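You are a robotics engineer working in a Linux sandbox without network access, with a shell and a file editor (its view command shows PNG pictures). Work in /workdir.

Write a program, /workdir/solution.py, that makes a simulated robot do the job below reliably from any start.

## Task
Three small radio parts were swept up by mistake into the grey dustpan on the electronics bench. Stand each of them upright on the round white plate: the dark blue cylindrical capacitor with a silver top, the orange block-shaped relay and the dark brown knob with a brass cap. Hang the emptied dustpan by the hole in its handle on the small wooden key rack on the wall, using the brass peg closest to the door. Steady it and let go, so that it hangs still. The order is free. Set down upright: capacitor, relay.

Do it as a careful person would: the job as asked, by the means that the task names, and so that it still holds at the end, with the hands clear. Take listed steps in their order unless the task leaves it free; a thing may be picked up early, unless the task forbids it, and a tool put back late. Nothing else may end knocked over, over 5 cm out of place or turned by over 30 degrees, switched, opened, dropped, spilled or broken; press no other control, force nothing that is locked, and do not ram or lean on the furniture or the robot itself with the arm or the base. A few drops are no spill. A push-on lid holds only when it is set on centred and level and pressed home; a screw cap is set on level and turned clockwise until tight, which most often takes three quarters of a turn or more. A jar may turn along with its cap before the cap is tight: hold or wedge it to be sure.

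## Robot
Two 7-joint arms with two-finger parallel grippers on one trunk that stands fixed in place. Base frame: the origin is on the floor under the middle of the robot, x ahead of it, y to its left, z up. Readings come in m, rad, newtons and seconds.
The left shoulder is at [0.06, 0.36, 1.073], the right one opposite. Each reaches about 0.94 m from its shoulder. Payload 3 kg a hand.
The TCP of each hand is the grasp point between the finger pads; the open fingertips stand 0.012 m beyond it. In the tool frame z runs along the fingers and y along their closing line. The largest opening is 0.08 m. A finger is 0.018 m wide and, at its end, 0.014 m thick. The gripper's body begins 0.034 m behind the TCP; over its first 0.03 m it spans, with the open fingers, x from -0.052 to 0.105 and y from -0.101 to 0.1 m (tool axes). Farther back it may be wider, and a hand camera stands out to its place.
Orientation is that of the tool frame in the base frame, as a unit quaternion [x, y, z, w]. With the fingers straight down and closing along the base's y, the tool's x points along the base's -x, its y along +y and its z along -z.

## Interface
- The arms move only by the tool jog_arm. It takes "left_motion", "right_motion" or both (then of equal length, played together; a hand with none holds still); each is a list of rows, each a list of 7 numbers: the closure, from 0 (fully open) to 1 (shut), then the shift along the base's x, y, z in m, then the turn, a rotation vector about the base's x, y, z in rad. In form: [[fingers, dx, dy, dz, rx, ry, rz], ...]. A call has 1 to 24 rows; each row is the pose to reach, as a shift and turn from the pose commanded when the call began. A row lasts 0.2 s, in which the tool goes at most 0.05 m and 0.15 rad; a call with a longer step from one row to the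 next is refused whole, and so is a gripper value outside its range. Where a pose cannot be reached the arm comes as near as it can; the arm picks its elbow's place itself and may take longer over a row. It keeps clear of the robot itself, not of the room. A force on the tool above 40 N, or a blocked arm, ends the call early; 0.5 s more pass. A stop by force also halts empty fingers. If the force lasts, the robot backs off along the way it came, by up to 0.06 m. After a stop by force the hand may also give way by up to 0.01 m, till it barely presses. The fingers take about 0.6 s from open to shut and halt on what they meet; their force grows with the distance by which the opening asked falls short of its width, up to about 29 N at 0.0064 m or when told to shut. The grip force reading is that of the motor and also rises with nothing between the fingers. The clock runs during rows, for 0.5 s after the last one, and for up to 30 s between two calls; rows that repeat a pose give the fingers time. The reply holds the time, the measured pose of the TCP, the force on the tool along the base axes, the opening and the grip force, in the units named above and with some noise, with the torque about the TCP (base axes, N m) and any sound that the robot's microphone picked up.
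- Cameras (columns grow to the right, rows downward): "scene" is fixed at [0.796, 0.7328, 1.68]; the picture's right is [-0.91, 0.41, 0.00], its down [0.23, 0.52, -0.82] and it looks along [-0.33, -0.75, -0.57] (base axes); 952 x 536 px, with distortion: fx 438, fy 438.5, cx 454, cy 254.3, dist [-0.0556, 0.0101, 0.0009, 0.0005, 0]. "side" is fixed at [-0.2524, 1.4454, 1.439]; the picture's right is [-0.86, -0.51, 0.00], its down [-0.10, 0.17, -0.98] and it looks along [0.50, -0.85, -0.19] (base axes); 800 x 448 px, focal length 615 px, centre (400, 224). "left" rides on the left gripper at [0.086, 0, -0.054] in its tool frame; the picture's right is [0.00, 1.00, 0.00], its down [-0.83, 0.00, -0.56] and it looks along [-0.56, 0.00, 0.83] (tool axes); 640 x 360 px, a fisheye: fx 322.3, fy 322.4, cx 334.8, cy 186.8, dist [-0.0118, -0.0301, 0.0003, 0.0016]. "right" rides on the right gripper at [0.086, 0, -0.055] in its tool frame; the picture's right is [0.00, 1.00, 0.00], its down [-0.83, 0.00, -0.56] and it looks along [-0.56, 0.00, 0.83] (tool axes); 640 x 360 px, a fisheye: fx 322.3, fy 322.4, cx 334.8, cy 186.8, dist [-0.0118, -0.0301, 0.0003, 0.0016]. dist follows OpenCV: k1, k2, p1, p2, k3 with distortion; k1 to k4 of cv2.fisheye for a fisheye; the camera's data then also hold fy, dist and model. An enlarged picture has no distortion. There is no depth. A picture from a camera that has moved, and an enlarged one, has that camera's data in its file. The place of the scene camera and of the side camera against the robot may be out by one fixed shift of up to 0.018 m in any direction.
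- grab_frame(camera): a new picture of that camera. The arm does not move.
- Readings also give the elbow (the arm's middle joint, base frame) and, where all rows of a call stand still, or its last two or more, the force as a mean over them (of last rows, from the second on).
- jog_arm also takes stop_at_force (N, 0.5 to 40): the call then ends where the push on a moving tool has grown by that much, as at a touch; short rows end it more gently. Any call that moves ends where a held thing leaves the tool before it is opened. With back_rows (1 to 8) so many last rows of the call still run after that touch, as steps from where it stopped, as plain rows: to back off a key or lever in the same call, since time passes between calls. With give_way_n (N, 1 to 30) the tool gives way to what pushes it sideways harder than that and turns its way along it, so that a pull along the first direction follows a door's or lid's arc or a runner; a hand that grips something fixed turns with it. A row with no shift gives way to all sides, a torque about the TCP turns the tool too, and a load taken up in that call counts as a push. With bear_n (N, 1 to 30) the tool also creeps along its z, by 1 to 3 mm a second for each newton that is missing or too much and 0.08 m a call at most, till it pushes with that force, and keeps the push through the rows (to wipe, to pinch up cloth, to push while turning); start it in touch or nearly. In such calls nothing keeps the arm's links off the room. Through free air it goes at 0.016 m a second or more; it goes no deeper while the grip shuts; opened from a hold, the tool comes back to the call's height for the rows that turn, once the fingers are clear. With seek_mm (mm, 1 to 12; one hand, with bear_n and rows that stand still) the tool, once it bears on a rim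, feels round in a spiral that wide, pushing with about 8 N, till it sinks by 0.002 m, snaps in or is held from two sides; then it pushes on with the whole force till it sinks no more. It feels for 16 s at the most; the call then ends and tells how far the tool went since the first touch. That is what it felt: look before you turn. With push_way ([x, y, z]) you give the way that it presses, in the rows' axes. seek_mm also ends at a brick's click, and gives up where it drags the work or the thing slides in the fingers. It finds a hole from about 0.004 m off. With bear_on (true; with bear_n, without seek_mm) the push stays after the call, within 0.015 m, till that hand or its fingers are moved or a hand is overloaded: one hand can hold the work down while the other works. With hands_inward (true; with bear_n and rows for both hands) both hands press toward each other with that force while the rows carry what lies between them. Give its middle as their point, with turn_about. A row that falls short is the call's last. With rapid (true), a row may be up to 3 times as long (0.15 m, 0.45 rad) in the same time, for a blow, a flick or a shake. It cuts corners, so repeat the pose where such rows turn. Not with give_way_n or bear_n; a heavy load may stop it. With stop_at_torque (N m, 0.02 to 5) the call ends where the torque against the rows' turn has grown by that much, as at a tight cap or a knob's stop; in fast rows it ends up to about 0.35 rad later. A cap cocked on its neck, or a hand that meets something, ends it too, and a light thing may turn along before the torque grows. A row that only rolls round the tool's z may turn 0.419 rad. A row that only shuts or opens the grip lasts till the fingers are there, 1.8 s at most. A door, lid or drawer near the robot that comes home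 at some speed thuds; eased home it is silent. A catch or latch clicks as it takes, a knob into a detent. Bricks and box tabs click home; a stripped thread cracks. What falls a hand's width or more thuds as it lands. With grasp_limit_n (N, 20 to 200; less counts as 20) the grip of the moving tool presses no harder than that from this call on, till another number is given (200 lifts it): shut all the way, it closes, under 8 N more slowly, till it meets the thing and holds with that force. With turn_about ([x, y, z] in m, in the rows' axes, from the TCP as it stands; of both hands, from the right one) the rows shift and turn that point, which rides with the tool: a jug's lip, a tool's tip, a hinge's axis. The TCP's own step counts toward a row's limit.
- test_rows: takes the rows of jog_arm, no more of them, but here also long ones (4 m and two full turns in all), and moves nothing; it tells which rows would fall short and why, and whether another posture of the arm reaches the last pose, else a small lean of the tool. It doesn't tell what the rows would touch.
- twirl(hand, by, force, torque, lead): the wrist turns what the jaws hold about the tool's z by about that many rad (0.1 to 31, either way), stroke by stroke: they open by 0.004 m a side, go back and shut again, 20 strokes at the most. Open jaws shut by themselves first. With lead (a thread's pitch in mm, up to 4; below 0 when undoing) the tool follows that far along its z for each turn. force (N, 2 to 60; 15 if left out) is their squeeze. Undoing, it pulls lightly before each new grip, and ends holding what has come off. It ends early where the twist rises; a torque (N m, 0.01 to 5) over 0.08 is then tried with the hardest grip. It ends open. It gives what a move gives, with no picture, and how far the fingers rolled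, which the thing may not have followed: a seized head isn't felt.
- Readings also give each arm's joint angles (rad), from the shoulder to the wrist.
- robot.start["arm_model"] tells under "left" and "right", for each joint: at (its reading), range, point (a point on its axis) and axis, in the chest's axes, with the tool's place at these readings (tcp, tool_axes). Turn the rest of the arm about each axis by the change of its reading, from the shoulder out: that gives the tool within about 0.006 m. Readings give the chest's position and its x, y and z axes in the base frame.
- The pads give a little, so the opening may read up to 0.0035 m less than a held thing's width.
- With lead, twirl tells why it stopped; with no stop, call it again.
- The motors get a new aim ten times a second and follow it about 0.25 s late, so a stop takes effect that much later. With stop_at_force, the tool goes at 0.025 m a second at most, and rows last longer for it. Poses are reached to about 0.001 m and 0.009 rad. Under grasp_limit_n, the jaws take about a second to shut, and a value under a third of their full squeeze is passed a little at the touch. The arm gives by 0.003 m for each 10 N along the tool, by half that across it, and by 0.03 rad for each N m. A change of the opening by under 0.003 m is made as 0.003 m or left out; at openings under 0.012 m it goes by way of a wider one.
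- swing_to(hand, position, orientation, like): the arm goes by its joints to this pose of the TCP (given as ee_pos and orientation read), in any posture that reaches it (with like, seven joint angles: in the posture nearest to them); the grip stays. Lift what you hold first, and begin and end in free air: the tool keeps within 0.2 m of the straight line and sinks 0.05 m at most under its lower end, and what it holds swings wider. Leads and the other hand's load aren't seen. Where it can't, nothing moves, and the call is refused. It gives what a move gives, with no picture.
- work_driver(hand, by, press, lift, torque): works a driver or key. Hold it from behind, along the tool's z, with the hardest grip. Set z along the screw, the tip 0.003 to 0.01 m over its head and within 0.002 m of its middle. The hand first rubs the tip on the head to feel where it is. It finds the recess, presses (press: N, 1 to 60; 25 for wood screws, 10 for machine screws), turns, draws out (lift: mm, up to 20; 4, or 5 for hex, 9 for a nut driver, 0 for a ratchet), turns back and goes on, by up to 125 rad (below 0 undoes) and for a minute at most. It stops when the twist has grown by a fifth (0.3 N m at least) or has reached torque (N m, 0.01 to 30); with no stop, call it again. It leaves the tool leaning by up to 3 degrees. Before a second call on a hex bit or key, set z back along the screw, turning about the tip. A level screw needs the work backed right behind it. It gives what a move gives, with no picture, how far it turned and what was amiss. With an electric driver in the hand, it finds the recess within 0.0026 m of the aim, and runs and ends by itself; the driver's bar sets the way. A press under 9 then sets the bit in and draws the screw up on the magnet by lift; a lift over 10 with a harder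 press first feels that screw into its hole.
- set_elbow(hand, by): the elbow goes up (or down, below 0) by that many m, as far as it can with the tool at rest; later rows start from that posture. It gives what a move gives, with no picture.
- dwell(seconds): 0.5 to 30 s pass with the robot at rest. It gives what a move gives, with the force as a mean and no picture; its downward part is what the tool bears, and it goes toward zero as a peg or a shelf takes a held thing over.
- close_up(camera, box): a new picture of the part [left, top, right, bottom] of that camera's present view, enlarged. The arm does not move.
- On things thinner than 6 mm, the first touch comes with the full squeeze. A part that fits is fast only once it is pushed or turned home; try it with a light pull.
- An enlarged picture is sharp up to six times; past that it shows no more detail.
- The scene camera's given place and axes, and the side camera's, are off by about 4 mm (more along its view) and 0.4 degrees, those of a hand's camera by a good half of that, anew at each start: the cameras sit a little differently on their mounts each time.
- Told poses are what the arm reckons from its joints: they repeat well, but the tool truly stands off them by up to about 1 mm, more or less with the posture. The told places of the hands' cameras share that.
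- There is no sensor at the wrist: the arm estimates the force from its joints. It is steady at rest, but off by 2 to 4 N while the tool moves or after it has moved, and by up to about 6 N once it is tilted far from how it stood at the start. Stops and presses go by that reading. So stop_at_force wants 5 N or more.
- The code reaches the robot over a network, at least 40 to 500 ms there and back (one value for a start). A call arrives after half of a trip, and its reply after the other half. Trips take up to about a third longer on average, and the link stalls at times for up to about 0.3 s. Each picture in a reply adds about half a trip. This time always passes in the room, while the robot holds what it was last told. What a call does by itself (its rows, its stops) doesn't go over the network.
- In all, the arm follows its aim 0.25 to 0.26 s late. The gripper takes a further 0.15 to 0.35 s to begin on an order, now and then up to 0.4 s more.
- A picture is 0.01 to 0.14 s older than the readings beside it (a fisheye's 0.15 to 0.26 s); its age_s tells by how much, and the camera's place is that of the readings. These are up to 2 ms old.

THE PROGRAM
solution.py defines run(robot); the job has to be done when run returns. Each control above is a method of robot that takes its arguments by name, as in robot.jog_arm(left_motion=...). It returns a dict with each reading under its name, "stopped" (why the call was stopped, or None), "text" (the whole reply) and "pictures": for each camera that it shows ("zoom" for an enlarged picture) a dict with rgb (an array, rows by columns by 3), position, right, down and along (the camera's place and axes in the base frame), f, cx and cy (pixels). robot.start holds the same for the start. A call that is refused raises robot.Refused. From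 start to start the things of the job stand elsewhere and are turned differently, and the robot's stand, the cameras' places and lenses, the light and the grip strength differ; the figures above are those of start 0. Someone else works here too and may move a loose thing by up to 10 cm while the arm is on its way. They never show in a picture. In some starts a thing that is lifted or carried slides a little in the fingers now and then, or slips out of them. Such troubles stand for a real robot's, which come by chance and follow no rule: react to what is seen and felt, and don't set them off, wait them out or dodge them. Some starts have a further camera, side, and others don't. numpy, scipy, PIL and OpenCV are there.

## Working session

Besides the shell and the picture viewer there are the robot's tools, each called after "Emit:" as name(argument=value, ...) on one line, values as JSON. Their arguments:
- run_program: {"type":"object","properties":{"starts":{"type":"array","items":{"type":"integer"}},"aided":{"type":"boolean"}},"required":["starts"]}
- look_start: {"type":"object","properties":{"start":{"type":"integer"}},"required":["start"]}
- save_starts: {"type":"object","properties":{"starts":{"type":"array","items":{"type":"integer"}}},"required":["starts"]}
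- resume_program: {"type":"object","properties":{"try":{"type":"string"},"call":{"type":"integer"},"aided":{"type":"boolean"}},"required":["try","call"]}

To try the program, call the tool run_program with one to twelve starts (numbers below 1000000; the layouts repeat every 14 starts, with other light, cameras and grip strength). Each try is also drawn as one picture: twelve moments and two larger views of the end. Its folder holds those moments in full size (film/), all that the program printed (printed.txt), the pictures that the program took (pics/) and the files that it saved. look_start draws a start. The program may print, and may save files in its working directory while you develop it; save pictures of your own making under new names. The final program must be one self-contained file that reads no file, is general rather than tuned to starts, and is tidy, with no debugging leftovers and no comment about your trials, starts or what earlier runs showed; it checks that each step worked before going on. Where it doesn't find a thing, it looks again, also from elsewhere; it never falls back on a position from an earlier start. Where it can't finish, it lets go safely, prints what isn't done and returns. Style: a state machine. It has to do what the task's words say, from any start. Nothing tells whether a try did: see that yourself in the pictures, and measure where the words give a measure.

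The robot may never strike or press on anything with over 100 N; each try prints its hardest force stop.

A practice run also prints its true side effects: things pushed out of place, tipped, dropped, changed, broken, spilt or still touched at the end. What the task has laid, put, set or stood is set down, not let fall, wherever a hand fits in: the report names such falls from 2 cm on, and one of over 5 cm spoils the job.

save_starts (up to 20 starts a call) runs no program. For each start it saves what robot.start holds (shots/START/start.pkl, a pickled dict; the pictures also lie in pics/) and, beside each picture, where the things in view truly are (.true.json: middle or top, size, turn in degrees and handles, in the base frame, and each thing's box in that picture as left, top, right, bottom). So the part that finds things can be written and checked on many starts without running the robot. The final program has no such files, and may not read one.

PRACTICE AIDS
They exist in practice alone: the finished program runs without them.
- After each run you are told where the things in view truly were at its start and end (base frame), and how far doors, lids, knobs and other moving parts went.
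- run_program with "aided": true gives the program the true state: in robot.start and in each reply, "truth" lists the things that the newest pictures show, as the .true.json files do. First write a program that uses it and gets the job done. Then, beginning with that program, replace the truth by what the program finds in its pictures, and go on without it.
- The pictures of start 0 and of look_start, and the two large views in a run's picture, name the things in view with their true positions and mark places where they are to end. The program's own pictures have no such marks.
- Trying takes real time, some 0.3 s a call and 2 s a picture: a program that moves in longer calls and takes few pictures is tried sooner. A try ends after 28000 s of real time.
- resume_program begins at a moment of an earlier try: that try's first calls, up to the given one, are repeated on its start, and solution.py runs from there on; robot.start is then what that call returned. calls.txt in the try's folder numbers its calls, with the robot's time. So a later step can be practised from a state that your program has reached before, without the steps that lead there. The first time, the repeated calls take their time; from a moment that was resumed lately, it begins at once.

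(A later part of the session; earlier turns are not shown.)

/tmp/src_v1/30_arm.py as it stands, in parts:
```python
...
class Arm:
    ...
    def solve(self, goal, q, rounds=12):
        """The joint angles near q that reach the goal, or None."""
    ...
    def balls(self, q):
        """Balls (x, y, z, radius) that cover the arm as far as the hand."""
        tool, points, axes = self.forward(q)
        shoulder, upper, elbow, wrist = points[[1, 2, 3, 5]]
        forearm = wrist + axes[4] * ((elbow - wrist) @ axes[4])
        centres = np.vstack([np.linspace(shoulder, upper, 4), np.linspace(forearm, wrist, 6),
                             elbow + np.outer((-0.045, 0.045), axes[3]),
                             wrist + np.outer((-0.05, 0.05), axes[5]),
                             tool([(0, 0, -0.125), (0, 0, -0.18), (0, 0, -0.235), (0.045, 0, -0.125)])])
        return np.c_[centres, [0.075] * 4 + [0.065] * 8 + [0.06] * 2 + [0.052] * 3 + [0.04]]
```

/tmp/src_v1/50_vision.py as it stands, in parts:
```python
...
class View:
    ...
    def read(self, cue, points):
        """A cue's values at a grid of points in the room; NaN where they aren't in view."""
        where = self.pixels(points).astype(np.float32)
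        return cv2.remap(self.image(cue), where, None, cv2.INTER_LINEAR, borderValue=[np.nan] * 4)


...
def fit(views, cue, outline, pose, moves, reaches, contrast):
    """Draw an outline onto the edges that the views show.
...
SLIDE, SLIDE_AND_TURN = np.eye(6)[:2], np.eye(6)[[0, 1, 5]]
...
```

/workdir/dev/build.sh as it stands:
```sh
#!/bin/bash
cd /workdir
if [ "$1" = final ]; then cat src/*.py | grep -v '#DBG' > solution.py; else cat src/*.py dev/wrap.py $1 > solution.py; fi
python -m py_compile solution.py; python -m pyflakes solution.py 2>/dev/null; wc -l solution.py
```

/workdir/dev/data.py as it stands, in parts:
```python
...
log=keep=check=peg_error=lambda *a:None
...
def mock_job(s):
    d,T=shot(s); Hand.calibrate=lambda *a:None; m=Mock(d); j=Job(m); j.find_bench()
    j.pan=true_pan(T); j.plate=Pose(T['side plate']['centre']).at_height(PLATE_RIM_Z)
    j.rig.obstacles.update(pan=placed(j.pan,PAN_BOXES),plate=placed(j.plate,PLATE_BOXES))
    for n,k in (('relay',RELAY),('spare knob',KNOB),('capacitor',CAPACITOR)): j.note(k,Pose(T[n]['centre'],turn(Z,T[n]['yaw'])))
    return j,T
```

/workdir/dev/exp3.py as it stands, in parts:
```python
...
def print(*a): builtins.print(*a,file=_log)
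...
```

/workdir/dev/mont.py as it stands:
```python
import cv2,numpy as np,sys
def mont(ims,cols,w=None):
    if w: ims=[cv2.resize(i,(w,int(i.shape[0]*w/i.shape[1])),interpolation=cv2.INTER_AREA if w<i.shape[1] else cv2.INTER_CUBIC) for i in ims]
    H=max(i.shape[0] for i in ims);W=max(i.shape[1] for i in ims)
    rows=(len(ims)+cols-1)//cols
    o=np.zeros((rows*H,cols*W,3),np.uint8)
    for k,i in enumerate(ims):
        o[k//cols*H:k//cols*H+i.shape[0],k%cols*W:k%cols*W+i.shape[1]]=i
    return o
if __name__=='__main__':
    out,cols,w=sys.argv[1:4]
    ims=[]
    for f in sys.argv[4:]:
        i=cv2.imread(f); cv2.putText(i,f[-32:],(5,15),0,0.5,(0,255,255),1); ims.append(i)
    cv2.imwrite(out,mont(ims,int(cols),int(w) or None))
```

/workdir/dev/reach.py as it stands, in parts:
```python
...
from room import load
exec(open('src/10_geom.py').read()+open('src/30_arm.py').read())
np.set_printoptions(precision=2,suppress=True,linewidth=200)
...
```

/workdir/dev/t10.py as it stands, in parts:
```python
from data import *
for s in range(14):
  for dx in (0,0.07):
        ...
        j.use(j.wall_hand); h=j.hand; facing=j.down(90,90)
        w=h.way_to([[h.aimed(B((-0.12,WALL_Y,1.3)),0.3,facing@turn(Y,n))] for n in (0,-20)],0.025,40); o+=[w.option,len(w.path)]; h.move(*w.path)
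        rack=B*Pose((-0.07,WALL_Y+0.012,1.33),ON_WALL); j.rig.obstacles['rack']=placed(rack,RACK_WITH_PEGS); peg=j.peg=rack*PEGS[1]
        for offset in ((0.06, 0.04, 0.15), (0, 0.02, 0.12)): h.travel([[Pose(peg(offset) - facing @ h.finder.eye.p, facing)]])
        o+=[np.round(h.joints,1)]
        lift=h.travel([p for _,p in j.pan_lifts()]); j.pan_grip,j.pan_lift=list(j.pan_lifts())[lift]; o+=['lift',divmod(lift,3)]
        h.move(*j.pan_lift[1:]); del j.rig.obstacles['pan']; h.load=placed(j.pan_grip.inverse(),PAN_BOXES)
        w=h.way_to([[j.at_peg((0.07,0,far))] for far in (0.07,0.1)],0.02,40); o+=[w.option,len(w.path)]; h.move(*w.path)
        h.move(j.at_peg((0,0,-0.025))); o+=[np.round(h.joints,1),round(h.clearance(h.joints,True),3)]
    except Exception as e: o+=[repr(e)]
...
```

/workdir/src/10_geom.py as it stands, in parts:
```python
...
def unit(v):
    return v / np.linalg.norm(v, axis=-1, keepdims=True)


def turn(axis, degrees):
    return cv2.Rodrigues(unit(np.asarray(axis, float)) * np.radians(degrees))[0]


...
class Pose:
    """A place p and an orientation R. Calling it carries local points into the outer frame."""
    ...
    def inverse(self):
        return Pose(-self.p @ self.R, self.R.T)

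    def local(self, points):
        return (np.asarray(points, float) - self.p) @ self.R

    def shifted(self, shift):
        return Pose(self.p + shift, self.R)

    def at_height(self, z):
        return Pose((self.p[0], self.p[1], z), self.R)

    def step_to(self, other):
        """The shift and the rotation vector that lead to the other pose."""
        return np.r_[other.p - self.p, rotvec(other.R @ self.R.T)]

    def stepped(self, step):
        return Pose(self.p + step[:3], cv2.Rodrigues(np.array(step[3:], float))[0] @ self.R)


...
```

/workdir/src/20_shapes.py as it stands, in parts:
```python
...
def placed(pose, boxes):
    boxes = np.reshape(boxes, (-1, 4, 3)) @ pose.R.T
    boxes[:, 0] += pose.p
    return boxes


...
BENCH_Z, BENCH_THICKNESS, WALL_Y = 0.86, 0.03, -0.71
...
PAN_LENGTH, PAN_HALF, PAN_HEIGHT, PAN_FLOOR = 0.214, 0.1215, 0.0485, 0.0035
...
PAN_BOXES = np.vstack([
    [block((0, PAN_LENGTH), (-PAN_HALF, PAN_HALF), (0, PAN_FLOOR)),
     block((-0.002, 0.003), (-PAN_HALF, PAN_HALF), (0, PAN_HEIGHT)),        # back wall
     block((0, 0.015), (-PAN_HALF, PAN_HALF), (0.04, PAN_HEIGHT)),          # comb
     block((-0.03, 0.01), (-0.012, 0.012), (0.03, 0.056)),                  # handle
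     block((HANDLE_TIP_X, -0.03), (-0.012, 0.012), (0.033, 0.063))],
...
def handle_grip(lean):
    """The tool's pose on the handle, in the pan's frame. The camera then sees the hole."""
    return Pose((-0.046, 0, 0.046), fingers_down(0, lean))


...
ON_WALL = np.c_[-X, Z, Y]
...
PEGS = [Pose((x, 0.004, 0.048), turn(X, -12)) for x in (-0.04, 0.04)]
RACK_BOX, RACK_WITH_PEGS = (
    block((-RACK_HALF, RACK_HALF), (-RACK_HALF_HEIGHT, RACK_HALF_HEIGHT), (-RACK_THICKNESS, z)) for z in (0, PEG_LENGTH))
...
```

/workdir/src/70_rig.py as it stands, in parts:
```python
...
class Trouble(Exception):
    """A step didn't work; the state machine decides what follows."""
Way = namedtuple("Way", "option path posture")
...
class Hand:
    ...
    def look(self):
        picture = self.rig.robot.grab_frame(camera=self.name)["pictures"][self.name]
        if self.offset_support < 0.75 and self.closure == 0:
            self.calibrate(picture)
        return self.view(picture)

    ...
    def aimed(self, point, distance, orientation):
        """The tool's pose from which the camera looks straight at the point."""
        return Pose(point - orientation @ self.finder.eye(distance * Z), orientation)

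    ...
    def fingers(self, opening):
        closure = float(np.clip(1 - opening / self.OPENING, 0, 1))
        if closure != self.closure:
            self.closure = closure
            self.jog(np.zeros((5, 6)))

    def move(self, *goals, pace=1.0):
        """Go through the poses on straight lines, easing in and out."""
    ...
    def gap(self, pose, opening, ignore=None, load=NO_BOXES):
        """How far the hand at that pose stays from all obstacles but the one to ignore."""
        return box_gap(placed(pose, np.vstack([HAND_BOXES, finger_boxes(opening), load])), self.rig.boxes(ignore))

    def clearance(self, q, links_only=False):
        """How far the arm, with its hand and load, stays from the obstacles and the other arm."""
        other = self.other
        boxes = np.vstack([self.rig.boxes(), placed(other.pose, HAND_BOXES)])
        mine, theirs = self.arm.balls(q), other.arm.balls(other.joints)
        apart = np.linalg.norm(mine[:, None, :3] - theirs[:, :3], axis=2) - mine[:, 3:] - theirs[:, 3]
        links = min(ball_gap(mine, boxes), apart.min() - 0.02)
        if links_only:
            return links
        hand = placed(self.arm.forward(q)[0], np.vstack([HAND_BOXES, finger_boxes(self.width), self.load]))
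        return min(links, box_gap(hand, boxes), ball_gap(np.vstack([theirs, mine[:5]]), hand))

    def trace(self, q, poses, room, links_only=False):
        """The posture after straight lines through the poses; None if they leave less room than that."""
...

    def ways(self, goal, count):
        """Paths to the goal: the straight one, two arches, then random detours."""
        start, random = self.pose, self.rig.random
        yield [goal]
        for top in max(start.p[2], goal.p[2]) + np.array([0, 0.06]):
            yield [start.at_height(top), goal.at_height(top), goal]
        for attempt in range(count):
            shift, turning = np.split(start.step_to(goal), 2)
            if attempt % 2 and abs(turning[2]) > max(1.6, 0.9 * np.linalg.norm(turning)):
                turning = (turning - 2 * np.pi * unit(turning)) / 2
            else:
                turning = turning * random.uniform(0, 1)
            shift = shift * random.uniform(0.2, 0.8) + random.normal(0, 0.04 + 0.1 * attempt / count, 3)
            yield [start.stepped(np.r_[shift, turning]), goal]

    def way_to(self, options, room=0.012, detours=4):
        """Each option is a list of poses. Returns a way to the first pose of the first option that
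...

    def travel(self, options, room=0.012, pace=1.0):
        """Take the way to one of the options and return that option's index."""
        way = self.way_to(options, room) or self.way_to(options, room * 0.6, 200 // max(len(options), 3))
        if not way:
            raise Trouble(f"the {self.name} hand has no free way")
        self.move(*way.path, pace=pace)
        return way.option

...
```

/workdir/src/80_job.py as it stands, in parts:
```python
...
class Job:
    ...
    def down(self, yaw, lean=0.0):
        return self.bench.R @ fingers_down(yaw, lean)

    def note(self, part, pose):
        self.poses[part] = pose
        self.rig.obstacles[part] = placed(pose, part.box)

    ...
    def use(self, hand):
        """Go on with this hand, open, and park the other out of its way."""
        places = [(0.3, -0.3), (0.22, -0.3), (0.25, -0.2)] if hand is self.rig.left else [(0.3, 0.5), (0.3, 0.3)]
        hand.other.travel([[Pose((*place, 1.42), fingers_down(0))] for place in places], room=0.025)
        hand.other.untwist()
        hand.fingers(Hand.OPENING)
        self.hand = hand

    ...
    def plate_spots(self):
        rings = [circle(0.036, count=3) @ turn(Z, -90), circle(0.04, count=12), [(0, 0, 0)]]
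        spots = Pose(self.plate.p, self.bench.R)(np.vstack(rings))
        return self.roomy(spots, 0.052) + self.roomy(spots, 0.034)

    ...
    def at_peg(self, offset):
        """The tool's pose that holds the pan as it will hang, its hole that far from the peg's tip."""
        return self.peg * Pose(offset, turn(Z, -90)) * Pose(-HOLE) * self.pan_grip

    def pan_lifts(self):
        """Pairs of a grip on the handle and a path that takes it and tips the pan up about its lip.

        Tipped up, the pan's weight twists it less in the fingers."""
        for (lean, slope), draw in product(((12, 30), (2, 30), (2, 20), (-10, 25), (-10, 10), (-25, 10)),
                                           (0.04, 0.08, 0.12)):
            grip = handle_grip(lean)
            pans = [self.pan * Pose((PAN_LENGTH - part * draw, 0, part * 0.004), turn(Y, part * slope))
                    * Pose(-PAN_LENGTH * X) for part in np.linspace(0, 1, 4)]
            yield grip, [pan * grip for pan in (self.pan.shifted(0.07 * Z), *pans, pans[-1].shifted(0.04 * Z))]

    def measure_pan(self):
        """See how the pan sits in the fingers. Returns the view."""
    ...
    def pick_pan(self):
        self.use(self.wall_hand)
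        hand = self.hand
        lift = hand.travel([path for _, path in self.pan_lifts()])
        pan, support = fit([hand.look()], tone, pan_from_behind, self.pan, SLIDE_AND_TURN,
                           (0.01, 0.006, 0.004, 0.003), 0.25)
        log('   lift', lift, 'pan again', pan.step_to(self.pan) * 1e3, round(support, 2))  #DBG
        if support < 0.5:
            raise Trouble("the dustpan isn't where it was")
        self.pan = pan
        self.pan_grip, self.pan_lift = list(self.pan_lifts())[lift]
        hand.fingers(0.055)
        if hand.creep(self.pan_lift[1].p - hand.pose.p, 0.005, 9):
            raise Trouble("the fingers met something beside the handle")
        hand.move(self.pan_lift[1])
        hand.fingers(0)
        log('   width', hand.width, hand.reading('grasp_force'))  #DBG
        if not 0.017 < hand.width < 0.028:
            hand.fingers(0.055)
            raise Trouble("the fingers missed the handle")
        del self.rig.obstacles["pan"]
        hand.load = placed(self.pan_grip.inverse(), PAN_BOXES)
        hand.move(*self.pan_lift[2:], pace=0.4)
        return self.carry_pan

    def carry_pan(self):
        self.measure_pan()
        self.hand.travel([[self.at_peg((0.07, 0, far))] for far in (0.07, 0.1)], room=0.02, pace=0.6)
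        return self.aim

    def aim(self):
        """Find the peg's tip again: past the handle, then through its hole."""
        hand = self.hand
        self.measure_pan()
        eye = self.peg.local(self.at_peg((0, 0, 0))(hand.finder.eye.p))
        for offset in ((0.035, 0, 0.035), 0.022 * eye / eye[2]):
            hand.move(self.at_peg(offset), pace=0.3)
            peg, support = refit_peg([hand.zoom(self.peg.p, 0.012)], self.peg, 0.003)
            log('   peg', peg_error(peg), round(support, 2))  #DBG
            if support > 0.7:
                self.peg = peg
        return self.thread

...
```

```bash
cd /workdir && cat > dev/t11.py <<'E'
from data import *
for s in (0,3,13,4):
    j,T=mock_job(s); B=j.bench
    j.use(j.wall_hand); h=j.hand
    h.travel([[(j.pan*handle_grip(0)).shifted(0.07*Z)]]); print(s,B.local(h.arm.points[1]))
    for lean in (12,2,-10):
        o=[]
        for slope in (0,10,20,30):
            c=''
            for draw in (0.0,0.04,0.08,0.12,0.16):
                pans = [j.pan * Pose((PAN_LENGTH - part * draw, 0, part * 0.004), turn(Y, part * slope))* Pose(-PAN_LENGTH * X) for part in np.linspace(0, 1, 4)]
                q=h.joints; cl=1
                for p in pans+[pans[-1].shifted(0.04*Z)]:
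                    q=h.arm.solve(p*handle_grip(lean),q,40)
                    if q is None: break
                    cl=min(cl,h.clearance(q,True))
                c+='   -   ' if q is None else f'{q[3]:.1f}/{cl*1e3:<3.0f}'
            o.append(c)
        print(f'{lean:4}',' | '.join(o))
    if s==4:
        j,T=mock_job(s); j.use(j.wall_hand); h=j.hand; facing=j.down(90,90)
        w=h.way_to([[h.aimed(B((-0.12,WALL_Y,1.3)),0.3,facing@turn(Y,n))] for n in (0,-20)],0.025,40); h.move(*w.path); print(h.joints,h.arm.low,h.arm.high)
        rack=B*Pose((-0.07,WALL_Y+0.012,1.33),ON_WALL); peg=rack*PEGS[1]
        for offset in ((0.06, 0.04, 0.15), (0, 0.02, 0.12)):
            q=h.arm.solve(Pose(peg(offset) - facing @ h.finder.eye.p, facing),h.joints,50); print(q,q is not None and h.clearance(q))
E
cd dev; python t11.py
```

```text
0 [-0.609 -0.306  1.073]
  12 1.4/54 1.6/54 1.8/54 1.9/54 2.1/54  | 0.8/54 1.2/54 1.5/54 1.7/54 1.9/54  |    -      -   1.0/54 1.3/54 1.5/54  |    -      -      -      -   1.1/54 
   2 1.6/56 1.8/56 1.9/56 2.1/56 2.2/56  | 1.2/56 1.5/56 1.7/56 1.9/56 2.0/56  |    -   1.0/56 1.3/56 1.5/56 1.7/56  |    -      -      -   1.0/56 1.3/56 
 -10 1.8/54 2.0/54 2.1/54 2.3/54 2.4/54  | 1.5/54 1.7/54 1.9/54 2.0/54 2.2/54  | 1.0/54 1.3/54 1.6/54 1.8/54 1.9/54  |    -      -   1.1/54 1.3/54 1.6/54 
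3 [-0.662 -0.308  1.073]
  12 1.0/54 1.3/54 1.5/54 1.7/54 1.9/54  |    -   0.6/54 1.1/54 1.4/54 1.6/54  |    -      -      -   0.9/54 1.2/54  |    -      -      -      -      -   
   2 1.3/56 1.5/56 1.7/56 1.9/56 2.1/56  | 0.6/56 1.1/56 1.4/56 1.6/56 1.8/56  |    -      -   0.8/56 1.2/56 1.5/56  |    -      -      -      -   0.9/56 
 -10 1.5/54 1.7/54 1.9/54 2.1/54 2.2/54  | 1.2/54 1.5/54 1.7/54 1.8/54 2.0/54  |    -   0.9/54 1.3/54 1.5/54 1.7/54  |    -      -      -   1.0/54 1.3/54 
13 [-0.661 -0.354  1.073]
  12 0.8/54 1.2/54 1.5/54 1.7/54 1.9/54  |    -      -   1.1/54 1.4/54 1.6/54  |    -      -      -   0.7/54 1.2/54  |    -      -      -      -      -   
   2 1.2/56 1.5/56 1.7/56 1.9/56 2.0/56  |    -   1.1/56 1.4/56 1.6/56 1.8/56  |    -      -   0.7/56 1.2/56 1.4/56  |    -      -      -      -   0.8/56 
 -10 1.5/54 1.7/54 1.9/54 2.0/54 2.2/54  | 1.1/54 1.4/54 1.6/54 1.8/54 2.0/54  |    -   0.8/54 1.2/54 1.5/54 1.7/54  |    -      -      -   0.8/54 1.2/54 
4 [-0.35  -0.466  1.073]
  12 2.3/54 2.4/54 2.5/54 2.6/54 2.7/54  | 2.1/54 2.2/54 2.3/54 2.4/54 2.5/54  | 1.8/45 2.0/54 2.1/54 2.2/54 2.3/54  | 1.5/24 1.7/40 1.8/54 2.0/54 2.1/54 
   2 2.4/56 2.5/56 2.6/56 2.7/56 2.8/56  | 2.2/56 2.3/56 2.4/56 2.5/56 2.6/56  | 1.9/56 2.1/56 2.2/56 2.3/56 2.4/56  | 1.6/42 1.8/56 1.9/56 2.1/56 2.2/56 
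 -10 2.5/54 2.6/54 2.7/54 2.8/54 2.9/54  | 2.3/54 2.4/54 2.5/54 2.6/54 2.7/54  | 2.1/54 2.2/54 2.3/54 2.4/54 2.5/54  | 1.8/54 2.0/54 2.1/54 2.2/54 2.3/54 
[ 0.537 -0.852  0.165  2.496 -1.386  2.199 -1.472] [-2.862 -1.728 -2.862  0.105 -2.862 -0.576 -3.648] [2.862 1.728 2.862 3.037 2.862 3.124 2.077]
[ 0.578 -1.141  0.136  2.793 -1.387  2.186 -1.468] -0.008824623470801637
[ 0.517 -0.986 -0.016  2.772 -1.467  2.063 -1.326] 0.009373017738205258
```

```bash
cd /workdir && python - <<'E'
s=open('src/80_job.py').read()
s=s.replace('''        for (lean, slope), draw in product(((12, 30), (2, 30), (2, 20), (-10, 25), (-10, 10), (-25, 10)),
                                           (0.04, 0.08, 0.12)):
''','''        for lean, slope, draw in product((12, 0, -12), (30, 20, 10), (0.04, 0.08, 0.12)):
''')
s=s.replace("for offset in ((0.06, 0.04, 0.15), (0, 0.02, 0.12)):","for offset in ((0, 0.06, 0.12), (0, 0, 0.105)):")
s=s.replace("[[self.at_peg((0.07, 0, far))] for far in (0.07, 0.1)]","[[self.at_peg((aside, 0, 0.045))] for aside in (0.05, 0.035)]")
open('src/80_job.py','w').write(s)
s=open('src/30_arm.py').read()
s=s.replace('''np.vstack([np.linspace(shoulder, upper, 4), np.linspace(forearm, wrist, 6),
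''','''np.vstack([shoulder - np.outer((0.2, 0.1), Z),
                             np.linspace(shoulder, upper, 4), np.linspace(forearm, wrist, 6),
''').replace('[0.075] * 4','[0.075] * 6')
open('src/30_arm.py','w').write(s)
s=open('src/70_rig.py').read()
s=s.replace('mine[:5]','mine[:7]')
open('src/70_rig.py','w').write(s)
s=open('dev/t10.py').read()
s=s.replace("((0.06, 0.04, 0.15), (0, 0.02, 0.12))","((0, 0.06, 0.12), (0, 0, 0.105))").replace("[[j.at_peg((0.07,0,far))] for far in (0.07,0.1)],0.02,40)","[[j.at_peg((a,0,0.045))] for a in (0.05,0.035)],0.02,60)").replace("o+=[w.option,len(w.path)]; h.move(*w.path)\n        h.move(j.at","o+=[w.option,len(w.path),B.local(w.path[0].p)]; h.move(*w.path)\n        h.move(j.at").replace("o+=[np.round(h.joints,1)]\n","\n").replace("range(14)","(0,3,4,5,7,12,13)")
open('dev/t10.py','w').write(s)
E
cd dev; python t10.py
```

```text
0 0 0 1 lift (3, 2) 0 2 [-0.137 -0.419  1.207] [ 0.4 -0.1 -0.   2.  -1.5  1.2 -1.3] 0.053 3.0
0 0.07 0 1 lift (7, 2) 0 2 [-0.127 -0.287  1.116] [ 0.2 -0.1  0.2  2.  -1.2  1.1 -1.4] 0.038 5.2
3 0 0 1 lift (4, 2) 0 2 [-0.183 -0.437  1.239] [ 0.4  0.1  0.1  1.8 -1.5  1.2 -1.3] 0.053 3.7
3 0.07 0 1 lift (7, 2) 0 2 [-0.129 -0.288  1.116] [ 0.2  0.1  0.3  1.8 -1.2  1.2 -1.4] 0.038 3.3
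4 0 0 2 lift (0, 0) AttributeError("'NoneType' object has no attribute 'option'") 2.9
4 0.07 0 2 lift (0, 0) AttributeError("'NoneType' object has no attribute 'option'") 2.6
5 0 0 1 lift (0, 0) 0 2 [-0.165 -0.344  1.204] [ 0.8 -0.3 -0.5  2.3 -1.9  1.2 -1.1] 0.062 2.4
5 0.07 0 1 lift (3, 2) 0 2 [-0.114 -0.417  1.207] [ 0.8 -0.3 -0.5  2.2 -1.7  1.1 -1.3] 0.053 3.0
7 0 0 1 lift (0, 2) 0 2 [-0.156 -0.486  1.15 ] [ 0.3 -0.2  0.2  2.3 -1.7  1.3 -1.1] 0.062 1.3
7 0.07 0 1 lift (7, 2) 0 2 [-0.129 -0.286  1.116] [ 0.4 -0.3  0.   2.2 -1.2  1.1 -1.4] 0.038 5.6
12 0 0 2 lift (2, 0) 0 2 [-0.224 -0.356  1.243] [ 0.7 -0.1  0.   2.1 -1.6  1.5 -1.1] 0.062 1.9
12 0.07 0 2 lift (7, 1) 0 2 [-0.108 -0.289  1.116] [ 0.5 -0.1  0.1  2.  -1.2  1.3 -1.4] 0.038 3.0
13 0 0 2 lift (4, 1) 0 2 [-0.174 -0.436  1.239] [ 0.5  0.   0.   1.9 -1.5  1.3 -1.3] 0.053 1.9
13 0.07 0 2 lift (7, 2) 0 2 [-0.147 -0.447  1.285] [ 0.4  0.   0.1  1.8 -1.2  1.2 -1.4] 0.038 2.4
```

```bash
cd /workdir && python - <<'E'
s=open('src/70_rig.py').read()
a=s.index('    def ways(self, goal, count):'); b=s.index('    def travel(')
s=s[:a]+'''    def detours(self, goal, count):
        """Poses that a way to the goal may go by: halfway but nearer the shoulder, then ever wilder ones."""
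        start, random = self.pose, self.rig.random
        middle = start.stepped(start.step_to(goal) / 2)
        for pull in (0.07, 0.14):
            yield middle.shifted(pull * unit((self.arm.points[1] - middle.p) * (1, 1, 0)))
        for attempt in range(count):
            shift, turning = np.split(start.step_to(goal), 2)
            if attempt % 2 and abs(turning[2]) > max(1.6, 0.9 * np.linalg.norm(turning)):
                turning = (turning - 2 * np.pi * unit(turning)) / 2
            else:
                turning = turning * random.uniform(0, 1)
            shift = shift * random.uniform(0.2, 0.9) + random.normal(0, 0.04 + 0.1 * attempt / count, 3)
            yield start.stepped(np.r_[shift, turning])

    def ways(self, goal, room, detours):
        """Paths to the goal that leave that much room, each with the posture at its end."""
        start = self.pose
        arches = [[start.at_height(top), goal.at_height(top)] for top in max(start.p[2], goal.p[2]) + np.array([0, 0.06])]
        for path in [[]] + arches:
            yield path + [goal], self.trace(self.joints, path + [goal], room)
        tree = [([start], self.joints)]
        for via in self.detours(goal, detours):
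            nearest = sorted(tree[1:], key=lambda branch: np.linalg.norm(branch[0][-1].p - via.p))[:1]
            for path, q in tree[:1] + nearest:
                q = self.trace(q, [via], room)
                if q is not None:
                    tree.append((path + [via], q))
                    yield path[1:] + [via, goal], self.trace(q, [goal], room)
                    break

    def way_to(self, options, room=0.012, detours=4):
        """Each option is a list of poses. Returns a way to the first pose of the first option that
        can be reached and followed to its end, or None."""
        room = min(room, self.clearance(self.joints) - 0.002)
        for index, (goal, *further) in enumerate(options):
            if self.gap(goal, self.width, load=self.load) < room:
                continue
            for path, q in self.ways(goal, room, detours):
                if q is not None and self.trace(q, further, 0.008, links_only=True) is not None:
                    log('   way', self.name, index, len(options), detours, len(path), round(room, 3), q)  #DBG
                    return Way(index, path, q)
        return None

'''+s[b:]
s=s.replace("200 // max(len(options), 3))","400 // max(len(options), 2))")
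open('src/70_rig.py','w').write(s)
s=open('src/80_job.py').read()
a=s.index("        lift = hand.travel([path for _, path in self.pan_lifts()])"); b=s.index("        hand.fingers(0.055)\n        if hand.creep")
s=s[:a]+'''        hand.travel([[self.pan.shifted(0.07 * Z) * handle_grip(lean)] for lean in (0, -12)], room=0.02)
        lift = hand.travel([path for _, path in self.pan_lifts()])
        pan, support = fit([hand.look()], tone, pan_from_behind, self.pan, SLIDE_AND_TURN,
                           (0.01, 0.006, 0.004, 0.003), 0.25)
        log('   lift', lift, 'pan again', pan.step_to(self.pan) * 1e3, round(support, 2))  #DBG
        if support < 0.5:
            raise Trouble("the dustpan isn't where it was")
        self.pan = pan
        self.pan_grip, self.pan_lift = list(self.pan_lifts())[lift]
'''+s[b:]
open('src/80_job.py','w').write(s)
s=open('dev/t10.py').read()
s=s.replace("        lift=h.travel","        h.travel([[j.pan.shifted(0.07 * Z) * handle_grip(lean)] for lean in (0, -12)], room=0.02)\n        lift=h.travel").replace("0.02,60)","0.012,200)").replace("[w.option,len(w.path),B.local(w.path[0].p)]","[w.option,*[B.local(p.p) for p in w.path[:-1]]]")
open('dev/t10.py','w').write(s)
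E
cd dev; python t10.py
```

```text
0 0 0 1 lift (1, 1) 0 [-0.141 -0.382  1.156] [ 0.3 -0.1  0.1  2.1 -1.7  1.3 -1.1] 0.062 1.6
0 0.07 0 1 lift (4, 2) 0 [-0.125 -0.381  1.156] [ 0.4 -0.1 -0.   2.  -1.5  1.2 -1.3] 0.053 2.6
3 0 0 1 lift (1, 2) 0 [-0.162 -0.384  1.156] [ 0.3  0.1  0.1  1.9 -1.7  1.3 -1.1] 0.062 1.7
3 0.07 0 1 lift (7, 2) 0 [-0.126 -0.382  1.156] [ 0.3  0.1  0.2  1.8 -1.2  1.1 -1.4] 0.038 7.6
4 0 0 2 lift (0, 0) 0 [-0.005 -0.176  1.221] [ 0.3 -1.1 -0.1  2.9 -1.6  1.8 -1.3] 0.031 6.3
4 0.07 0 2 lift (0, 0) AttributeError("'NoneType' object has no attribute 'option'") 11.7
5 0 0 1 lift (0, 0) 0 [-0.174 -0.355  1.175] [ 0.6 -0.3 -0.3  2.3 -1.9  1.2 -1.1] 0.063 0.7
5 0.07 0 1 lift (0, 2) 0 [-0.111 -0.371  1.175] [ 0.7 -0.3 -0.5  2.3 -1.9  1.2 -1.1] 0.062 1.2
7 0 0 1 lift (0, 2) 0 [-0.15  -0.387  1.175] [ 0.4 -0.2  0.1  2.3 -1.7  1.3 -1.1] 0.062 1.2
7 0.07 0 1 lift (1, 2) 0 [-0.127 -0.385  1.156] [ 0.6 -0.2 -0.   2.3 -1.7  1.3 -1.1] 0.062 1.4
12 0 0 2 lift (1, 1) 0 [-0.146 -0.399  1.156] [ 0.5 -0.1  0.1  2.1 -1.6  1.5 -1.1] 0.062 1.5
12 0.07 0 2 lift (4, 2) 0 [-0.13  -0.397  1.156] [ 0.6 -0.1  0.   2.1 -1.4  1.4 -1.2] 0.053 2.4
13 0 0 2 lift (1, 2) 0 [-0.162 -0.388  1.156] [ 0.4  0.1  0.1  1.9 -1.7  1.4 -1.1] 0.062 1.6
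13 0.07 0 2 lift (7, 2) 0 [-0.126 -0.386  1.156] [ 0.4  0.   0.1  1.8 -1.2  1.2 -1.4] 0.038 10.3
```

```bash
cd /workdir && cat > dev/t11.py <<'E'
from data import *
j,T=mock_job(4); B=j.bench
j.use(j.wall_hand); h=j.hand
rack=B*Pose((-0.07,WALL_Y+0.012,1.33),ON_WALL); j.rig.obstacles['rack']=placed(rack,RACK_WITH_PEGS); peg=j.peg=rack*PEGS[1]
del j.rig.obstacles['pan']
for k,sp in zip(j.PARTS,j.plate_spots()): j.note(k,Pose(sp))
q0=np.array([ 0.3,-1.1,-0.1,2.9,-1.6,1.8,-1.3])
for lean in (12,-5):
  j.pan_grip=handle_grip(lean); h.load=placed(j.pan_grip.inverse(),PAN_BOXES)
  for a in (0.05,0.02):
    for up in (0,0.08,0.16):
        o=''
        for far in (0,0.045,0.1,0.15,0.2,0.25,0.3,0.4):
            t=j.at_peg((a,0,0)).shifted(far*B.R[:,1]+up*Z); q=h.arm.solve(t,q0,60)
            o+='    -    ' if q is None else f' {q[3]:.2f}/{h.clearance(q)*1e3:<3.0f}'
        print(lean,a,up,o)
L=j.rig.left
for lean in (12,-5):
    j.pan_grip=handle_grip(lean)
    print([L.arm.solve(j.at_peg((0,0,-0.025)),np.array([-1.2,0.6,0,1,a,3,b]),200) for a in (-1,0,1) for b in (-3,0)])
E
cd dev; python t11.py
```

```text
12 0.05 0  2.98/10  2.94/22  2.85/16  2.75/-6  2.63/-4  2.50/21  2.36/58  2.01/89 
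12 0.05 0.08  2.79/-6  2.76/15  2.69/19  2.60/-4  2.49/2   2.37/32  2.23/58  1.89/89 
12 0.05 0.16  2.59/-25 2.56/19  2.50/55  2.42/39  2.33/43  2.21/58  2.08/69  1.75/89 
12 0.02 0  2.92/-20 2.88/22  2.80/28  2.70/24  2.59/25  2.46/40  2.32/52  1.97/89 
12 0.02 0.08  2.74/-9  2.71/15  2.64/28  2.56/25  2.45/28  2.33/28  2.20/52  1.86/89 
12 0.02 0.16  2.54/-25 2.51/19  2.46/28  2.38/28  2.29/28  2.18/29  2.05/69  1.72/89 
-5 0.05 0  2.83/10  2.79/22  2.72/16  2.63/-6  2.53/-4  2.42/21  2.29/58  1.97/89 
-5 0.05 0.08  2.62/-8  2.59/15  2.53/19  2.45/-4  2.35/2   2.24/32  2.11/58  1.78/89 
-5 0.05 0.16  2.40/-25 2.37/19  2.31/55  2.24/39  2.15/43  2.04/58  1.91/69  1.55/89 
-5 0.02 0  2.77/-20 2.74/22  2.67/28  2.59/24  2.49/25  2.38/40  2.25/52  1.94/89 
-5 0.02 0.08  2.57/-9  2.54/15  2.48/28  2.41/25  2.32/28  2.20/28  2.08/52  1.75/89 
-5 0.02 0.16  2.36/-25 2.33/19  2.27/28  2.20/28  2.11/28  2.00/29  1.87/69  1.52/89 
[None, None, None, None, None, None]
[None, None, None, None, None, None]
```

```bash
cd /workdir && python - <<'E'
s=open('src/80_job.py').read()
a=s.index("    def carry_pan(self):"); b=s.index("    def aim(self):")
s=s[:a]+'''    def carry_pan(self):
        """Turn the pan to face the wall, well out from it, then bring it up beside the peg."""
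        hand = self.hand
        self.measure_pan()
        beside = self.at_peg((0.025, 0, 0.045))
        hand.travel([[beside.shifted(out * self.bench.R[:, 1]), beside] for out in (0.28, 0.2)], room=0.015, pace=0.6)
        hand.travel([[beside]], pace=0.6)
        return self.aim

'''+s[b:]
s=s.replace("(0.035, 0, 0.035), 0.022","(0.03, 0, 0.03), 0.022")
open('src/80_job.py','w').write(s)
s=open('dev/t10.py').read()
a=s.index("        w=h.way_to([[j.at_peg"); b=s.index("        h.move(j.at_peg((0,0,-0.025")
s=s[:a]+'''        beside=j.at_peg((0.025,0,0.045))
        w=h.way_to([[beside.shifted(out * B.R[:, 1]), beside] for out in (0.28, 0.2)],0.015,100); o+=[w.option,*[B.local(p.p) for p in w.path[:-1]]]; h.move(*w.path)
        w=h.way_to([[beside]]); o+=[len(w.path)]; h.move(*w.path)
'''+s[b:]
open('dev/t10.py','w').write(s)
E
dev/build.sh; cd dev; python t10.py
```

```text
1496 solution.py
0 0 0 1 lift (1, 1) 0 1 [ 0.5 -0.1 -0.1  2.1 -1.7  1.3 -1.1] 0.062 1.6
0 0.07 0 1 lift (4, 2) 0 1 [ 0.6 -0.1 -0.2  2.  -1.5  1.2 -1.3] 0.053 2.7
3 0 0 1 lift (1, 2) 0 [-0.15  -0.261  1.156] 1 [ 0.4  0.1  0.1  1.9 -1.7  1.3 -1.1] 0.062 1.7
3 0.07 0 1 lift (7, 2) 0 1 [ 0.4  0.1  0.   1.8 -1.2  1.1 -1.4] 0.038 12.5
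4 0 0 2 lift (0, 0) 0 [ 0.073 -0.26   1.208] AttributeError("'NoneType' object has no attribute 'path'") 1.6
4 0.07 0 2 lift (0, 0) 0 [-0.056 -0.065  1.189] 1 [ 0.4 -1.1 -0.2  2.9 -1.7  1.9 -1.3] 0.015 5.6
5 0 0 1 lift (0, 0) 0 1 [ 0.7 -0.3 -0.4  2.3 -1.9  1.2 -1.1] 0.062 0.5
5 0.07 0 1 lift (0, 2) 0 1 [ 0.9 -0.3 -0.6  2.3 -1.9  1.2 -1.1] 0.062 0.9
7 0 0 1 lift (0, 2) 0 1 [ 0.5 -0.2  0.   2.3 -1.7  1.3 -1.1] 0.062 0.8
7 0.07 0 1 lift (1, 2) 0 1 [ 0.7 -0.2 -0.2  2.3 -1.7  1.4 -1.1] 0.062 1.6
12 0 0 2 lift (1, 1) 0 [-0.131 -0.276  1.156] 1 [ 0.6 -0.1  0.1  2.1 -1.6  1.5 -1.1] 0.062 1.3
12 0.07 0 2 lift (4, 2) 0 1 [ 0.8 -0.1 -0.2  2.1 -1.4  1.4 -1.2] 0.053 2.2
13 0 0 2 lift (1, 2) 0 [-0.149 -0.265  1.156] 1 [ 0.5  0.1  0.   1.9 -1.7  1.4 -1.1] 0.062 1.1
13 0.07 0 2 lift (7, 2) 0 1 [ 0.5  0.  -0.   1.8 -1.2  1.2 -1.4] 0.038 9.0
```

Emit:
run_program(starts=[0,3,4], aided=true)

```text
start 0: the program ran to its end; ended at 274 s after 110 calls; force stops 0; side effects: none; picture: runs/012_start0/film.png
truly, at the start (base frame, m): capacitor middle [0.516, 0.262, 0.876], turned 135.0 degrees; side plate middle [0.668, 0.025, 0.87], turned 37.0 degrees; relay middle [0.6, 0.345, 0.876], turned 135.0 degrees; spare knob middle [0.544, 0.318, 0.872], turned 135.0 degrees; dustpan middle [0.518, 0.263, 0.892], turned 45.0 degrees; right key peg top [0.675, -0.264, 1.333], turned -135.0 degrees
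truly, at the end (base frame, m): capacitor middle [0.643, 0.05, 0.879], turned 75.0 degrees; side plate middle [0.668, 0.025, 0.87], turned 37.0 degrees; relay middle [0.659, -0.01, 0.877], turned 165.0 degrees; spare knob middle [0.703, 0.034, 0.874], turned 128.0 degrees; dustpan middle [0.669, -0.258, 1.17], turned 132.0 degrees; right key peg top [0.675, -0.264, 1.333], turned -135.0 degrees; test fan rotor middle [0.826, 0.234, 1.041], turned to -0.0 degrees (shut 0.0, open 360.0); supply switch middle [0.763, 0.276, 0.893], turned to -0.0 degrees (shut 0.0, open 50.0); supply voltage dial middle [0.815, 0.323, 0.915], turned to 0.0 degrees (shut 0.0, open 120.0); bench power supply middle [0.85, 0.203, 0.974], turned -135.0 degrees
truly, parts that move: test fan rotor turns from 0 (shut) to 360 (open) degrees: -0 at the start, -0 to -0 on the way, -0 at the end; supply switch turns from 0 (shut) to 50 (open) degrees: -0 at the start, -0 to -0 on the way, -0 at the end; supply voltage dial turns from 0 (shut) to 120 (open) degrees: 0 at the start, 0 to 0 on the way, 0 at the end; oscilloscope switch turns from 0 (shut) to 50 (open) degrees: -0 at the start, -0 to -0 on the way, -0 at the end; oscilloscope gain dial turns from 0 (shut) to 120 (open) degrees: 0 at the start, 0 to 0 on the way, 0 at the end; oscilloscope source dial turns from 0 (shut) to 90 (open) degrees: 0 at the start, 0 to 0 on the way, 0 at the end
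Done.

start 3: the program ran to its end; ended at 320 s after 128 calls; force stops 0; side effects: none; picture: runs/012_start3/film.png
truly, at the start (base frame, m): capacitor middle [0.551, 0.297, 0.876], turned 135.0 degrees; side plate middle [0.735, 0.034, 0.87], turned 133.0 degrees; relay middle [0.635, 0.381, 0.876], turned 135.0 degrees; spare knob middle [0.58, 0.354, 0.872], turned 135.0 degrees; dustpan middle [0.553, 0.299, 0.892], turned 45.0 degrees; right key peg top [0.71, -0.229, 1.333], turned -135.0 degrees
truly, at the end (base frame, m): capacitor middle [0.708, 0.06, 0.879], turned 75.0 degrees; side plate middle [0.735, 0.034, 0.87], turned 133.0 degrees; relay middle [0.724, -0.002, 0.877], turned 165.0 degrees; spare knob middle [0.762, 0.061, 0.874], turned 157.0 degrees; dustpan middle [0.705, -0.222, 1.17], turned 132.0 degrees; right key peg top [0.71, -0.229, 1.333], turned -135.0 degrees; test fan rotor middle [0.862, 0.27, 1.041], turned to -0.0 degrees (shut 0.0, open 360.0); supply switch middle [0.798, 0.312, 0.893], turned to -0.0 degrees (shut 0.0, open 50.0); supply voltage dial middle [0.851, 0.358, 0.915], turned to 0.0 degrees (shut 0.0, open 120.0); bench power supply middle [0.885, 0.239, 0.974], turned -135.0 degrees
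truly, parts that move: test fan rotor turns from 0 (shut) to 360 (open) degrees: -0 at the start, -0 to -0 on the way, -0 at the end; supply switch turns from 0 (shut) to 50 (open) degrees: -0 at the start, -0 to -0 on the way, -0 at the end; supply voltage dial turns from 0 (shut) to 120 (open) degrees: 0 at the start, 0 to 0 on the way, 0 at the end; oscilloscope switch turns from 0 (shut) to 50 (open) degrees: -0 at the start, -0 to -0 on the way, -0 at the end; oscilloscope gain dial turns from 0 (shut) to 120 (open) degrees: 0 at the start, 0 to 0 on the way, 0 at the end; oscilloscope source dial turns from 0 (shut) to 90 (open) degrees: 0 at the start, 0 to 0 on the way, 0 at the end
pick_pan: the right hand was stopped: stopped in row 11 (right hand): the held thing left the tool; the commanded pose is now the measured one
Done.

start 4: the program ran to its end; ended at 389 s after 146 calls; force stops 0; side effects: none; picture: runs/012_start4/film.png
truly, at the start (base frame, m): capacitor middle [0.55, -0.08, 0.876], turned 90.0 degrees; side plate middle [0.499, -0.339, 0.87], turned -99.0 degrees; relay middle [0.669, -0.08, 0.876], turned 90.0 degrees; spare knob middle [0.61, -0.06, 0.872], turned 90.0 degrees; dustpan middle [0.552, -0.08, 0.892], turned 0.0 degrees; right key peg top [0.29, -0.564, 1.333], turned -180.0 degrees
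truly, at the end (base frame, m): capacitor middle [0.498, -0.34, 0.879], turned 159.0 degrees; side plate middle [0.499, -0.339, 0.87], turned -99.0 degrees; relay middle [0.478, -0.304, 0.877], turned 31.0 degrees; spare knob middle [0.464, -0.359, 0.874], turned 143.0 degrees; dustpan middle [0.291, -0.556, 1.17], turned 87.0 degrees; right key peg top [0.29, -0.564, 1.333], turned -180.0 degrees; test fan rotor middle [0.75, -0.318, 1.041], turned to -0.0 degrees (shut 0.0, open 360.0); supply switch middle [0.735, -0.244, 0.893], turned to -0.0 degrees (shut 0.0, open 50.0); supply voltage dial middle [0.805, -0.248, 0.915], turned to 0.0 degrees (shut 0.0, open 120.0); bench power supply middle [0.745, -0.357, 0.974], turned -180.0 degrees
truly, parts that move: test fan rotor turns from 0 (shut) to 360 (open) degrees: -0 at the start, -0 to -0 on the way, -0 at the end; supply switch turns from 0 (shut) to 50 (open) degrees: -0 at the start, -0 to -0 on the way, -0 at the end; supply voltage dial turns from 0 (shut) to 120 (open) degrees: 0 at the start, 0 to 0 on the way, 0 at the end; oscilloscope switch turns from 0 (shut) to 50 (open) degrees: -0 at the start, -0 to -0 on the way, -0 at the end; oscilloscope gain dial turns from 0 (shut) to 120 (open) degrees: 0 at the start, 0 to 0 on the way, 0 at the end; oscilloscope source dial turns from 0 (shut) to 90 (open) degrees: 0 at the start, 0 to 0 on the way, 0 at the end
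pick: there is no way to take the capacitor
pick: there is no way to take the capacitor
pick: there is no way to take the capacitor
pick: there is no way to take the capacitor
Done.
```

View /workdir/runs/012_start4/film.png

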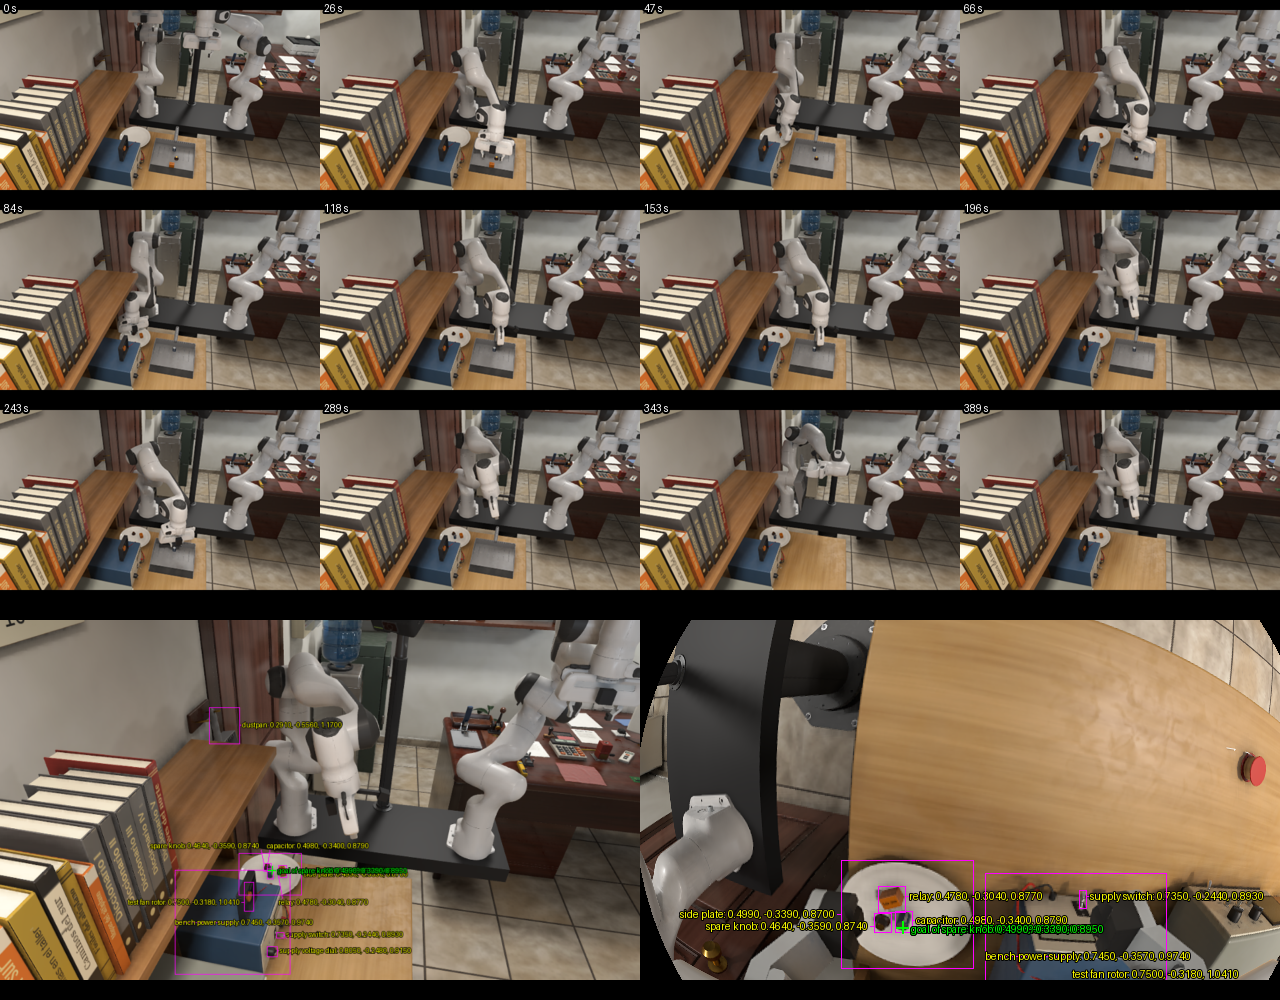

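```bash
cd /workdir && sed -n '/STATE find_peg/,$p' runs/012_start3/log.txt | grep -v '   pic\|spot\|calibrate\|way \|check' | cut -c1-150; echo; grep 'untwist\|peg \|hole\|hung\|held \[' runs/012_start4/log.txt | cut -c1-150
```

```text
STATE find_peg None 159.4 9 call 64
   rack [-0.07  -0.698  1.328] 0.96
   peg [-0.5 -1.6 -0.3] 0.88
STATE pick_pan None 177.9 10 call 72
   lift 5 pan again [-2.88  -0.554  0.     0.     0.     0.481] 0.94
   width 0.0221 20.6
      moved dustpan [0.499, 0.243, 0.892] 45.0 0
   STOP call 82 stopped in row 11 (right hand): the held thing left the tool; the comm
TROUBLE the right hand was stopped: stopped in row 11 (right hand): the held thing left the tool; the commanded pose is now the measured one
STATE back_off None 204.1 11 call 82
STATE survey None 206.0 11 call 83
   plate, pan 0.99 0.77
   plate, pan 0.99 0.81
STATE pick_pan None 222.9 11 call 89
   lift 2 pan again [-2.656  0.706  0.     0.     0.    -3.073] 0.9
   width 0.0221 20.7
      moved dustpan [0.441, 0.183, 1.013] 45.0 32
STATE carry_pan None 255.3 12 call 100
   held [-0.02   3.134 -0.031] [-47.259  -0.582  45.471] 0.71
      moved dustpan [0.385, 0.056, 1.095] 78.0 55
      moved dustpan [0.437, 0.008, 1.187] 136.0 77
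      moved dustpan [0.636, -0.19, 1.186] 136.0 77
STATE aim None 270.1 12 call 104
   held [-0.075 -0.023  0.07 ] [-46.814   0.034  44.955] 0.73
      moved dustpan [0.643, -0.205, 1.183] 136.0 77
   peg [-0.4 -1.5 -0.6] 0.93
      moved dustpan [0.671, -0.189, 1.184] 133.0 77
   peg [-0.4 -1.6 -0.5] 0.91
STATE thread None 275.3 13 call 109
   held [ 0.139 -0.198 -0.011] [-46.439   0.34   45.46 ] 0.7
      moved dustpan [0.672, -0.191, 1.18] 135.0 77
      moved dustpan [0.702, -0.221, 1.172] 135.0 77
   held [-0.008  0.159  0.075] [-46.956   0.033  45.41 ] 0.66
   hole [  0.107  -0.104 -24.305] [-1.7  0.3 -4.4]
   STOP call 114 stopped in row 8 (right hand): the force on the tool changed by as muc
   hole [  0.178  -1.528 -24.824] [-2.6 -0.5 -1.9]
STATE let_go None 286.8 13 call 114
      moved dustpan [0.705, -0.222, 1.17] 132.0 78
   hung [ -0.355  -0.987 -22.944] [  0.791  -0.119   0.137 -13.245 -20.028 -16.056] 0.88
   hung [ -0.369  -1.043 -22.69 ] [-0.072  0.033  0.044 -1.239 -0.926 -0.447] 0.87
STATE survey None 300.3 13 call 122
   plate, pan 0.99 0.23
   plate, pan 0.99 0.15

   untwist [-0.474 -0.043  0.88   1.882  0.303  1.246  1.708] [-0.592 -0.056  0.993  1.883  0.318  1.246  1.698]
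   untwist [-0.045 -0.03   0.461  1.883  0.282  1.24   1.723] [-0.024 -0.033  0.44   1.887  0.284  1.237  1.721]
STATE find_peg None 290.8 91 call 100
   peg [ 0.  -1.6  0.7] 0.86
   held [-0.209  0.3   -0.124] [-46.021  -0.105  45.58 ] 0.74
   held [ 0.061  0.168 -0.25 ] [-46.234  -0.185  45.132] 0.74
   peg [ 0.  -1.5  0.5] 0.91
   peg [-0.3 -1.5  0.5] 0.89
   held [ 0.105 -0.327  0.087] [-46.053   0.225  45.233] 0.71
   held [-0.006  0.164  0.114] [-46.402  -0.004  45.335] 0.7
   hole [  0.76    0.052 -24.992] [-1.3  0.  -3.1]
   hole [  0.719  -2.029 -25.264] [-0.4 -0.8 -0.5]
   hung [  0.23   -1.148 -25.016] [  0.09   -2.115  -0.579 -19.141  -9.213 -28.107] 0.91
   hung [  0.192  -1.105 -24.828] [ 0.093  0.092  0.101 -0.692 -0.204  1.081] 0.91
```

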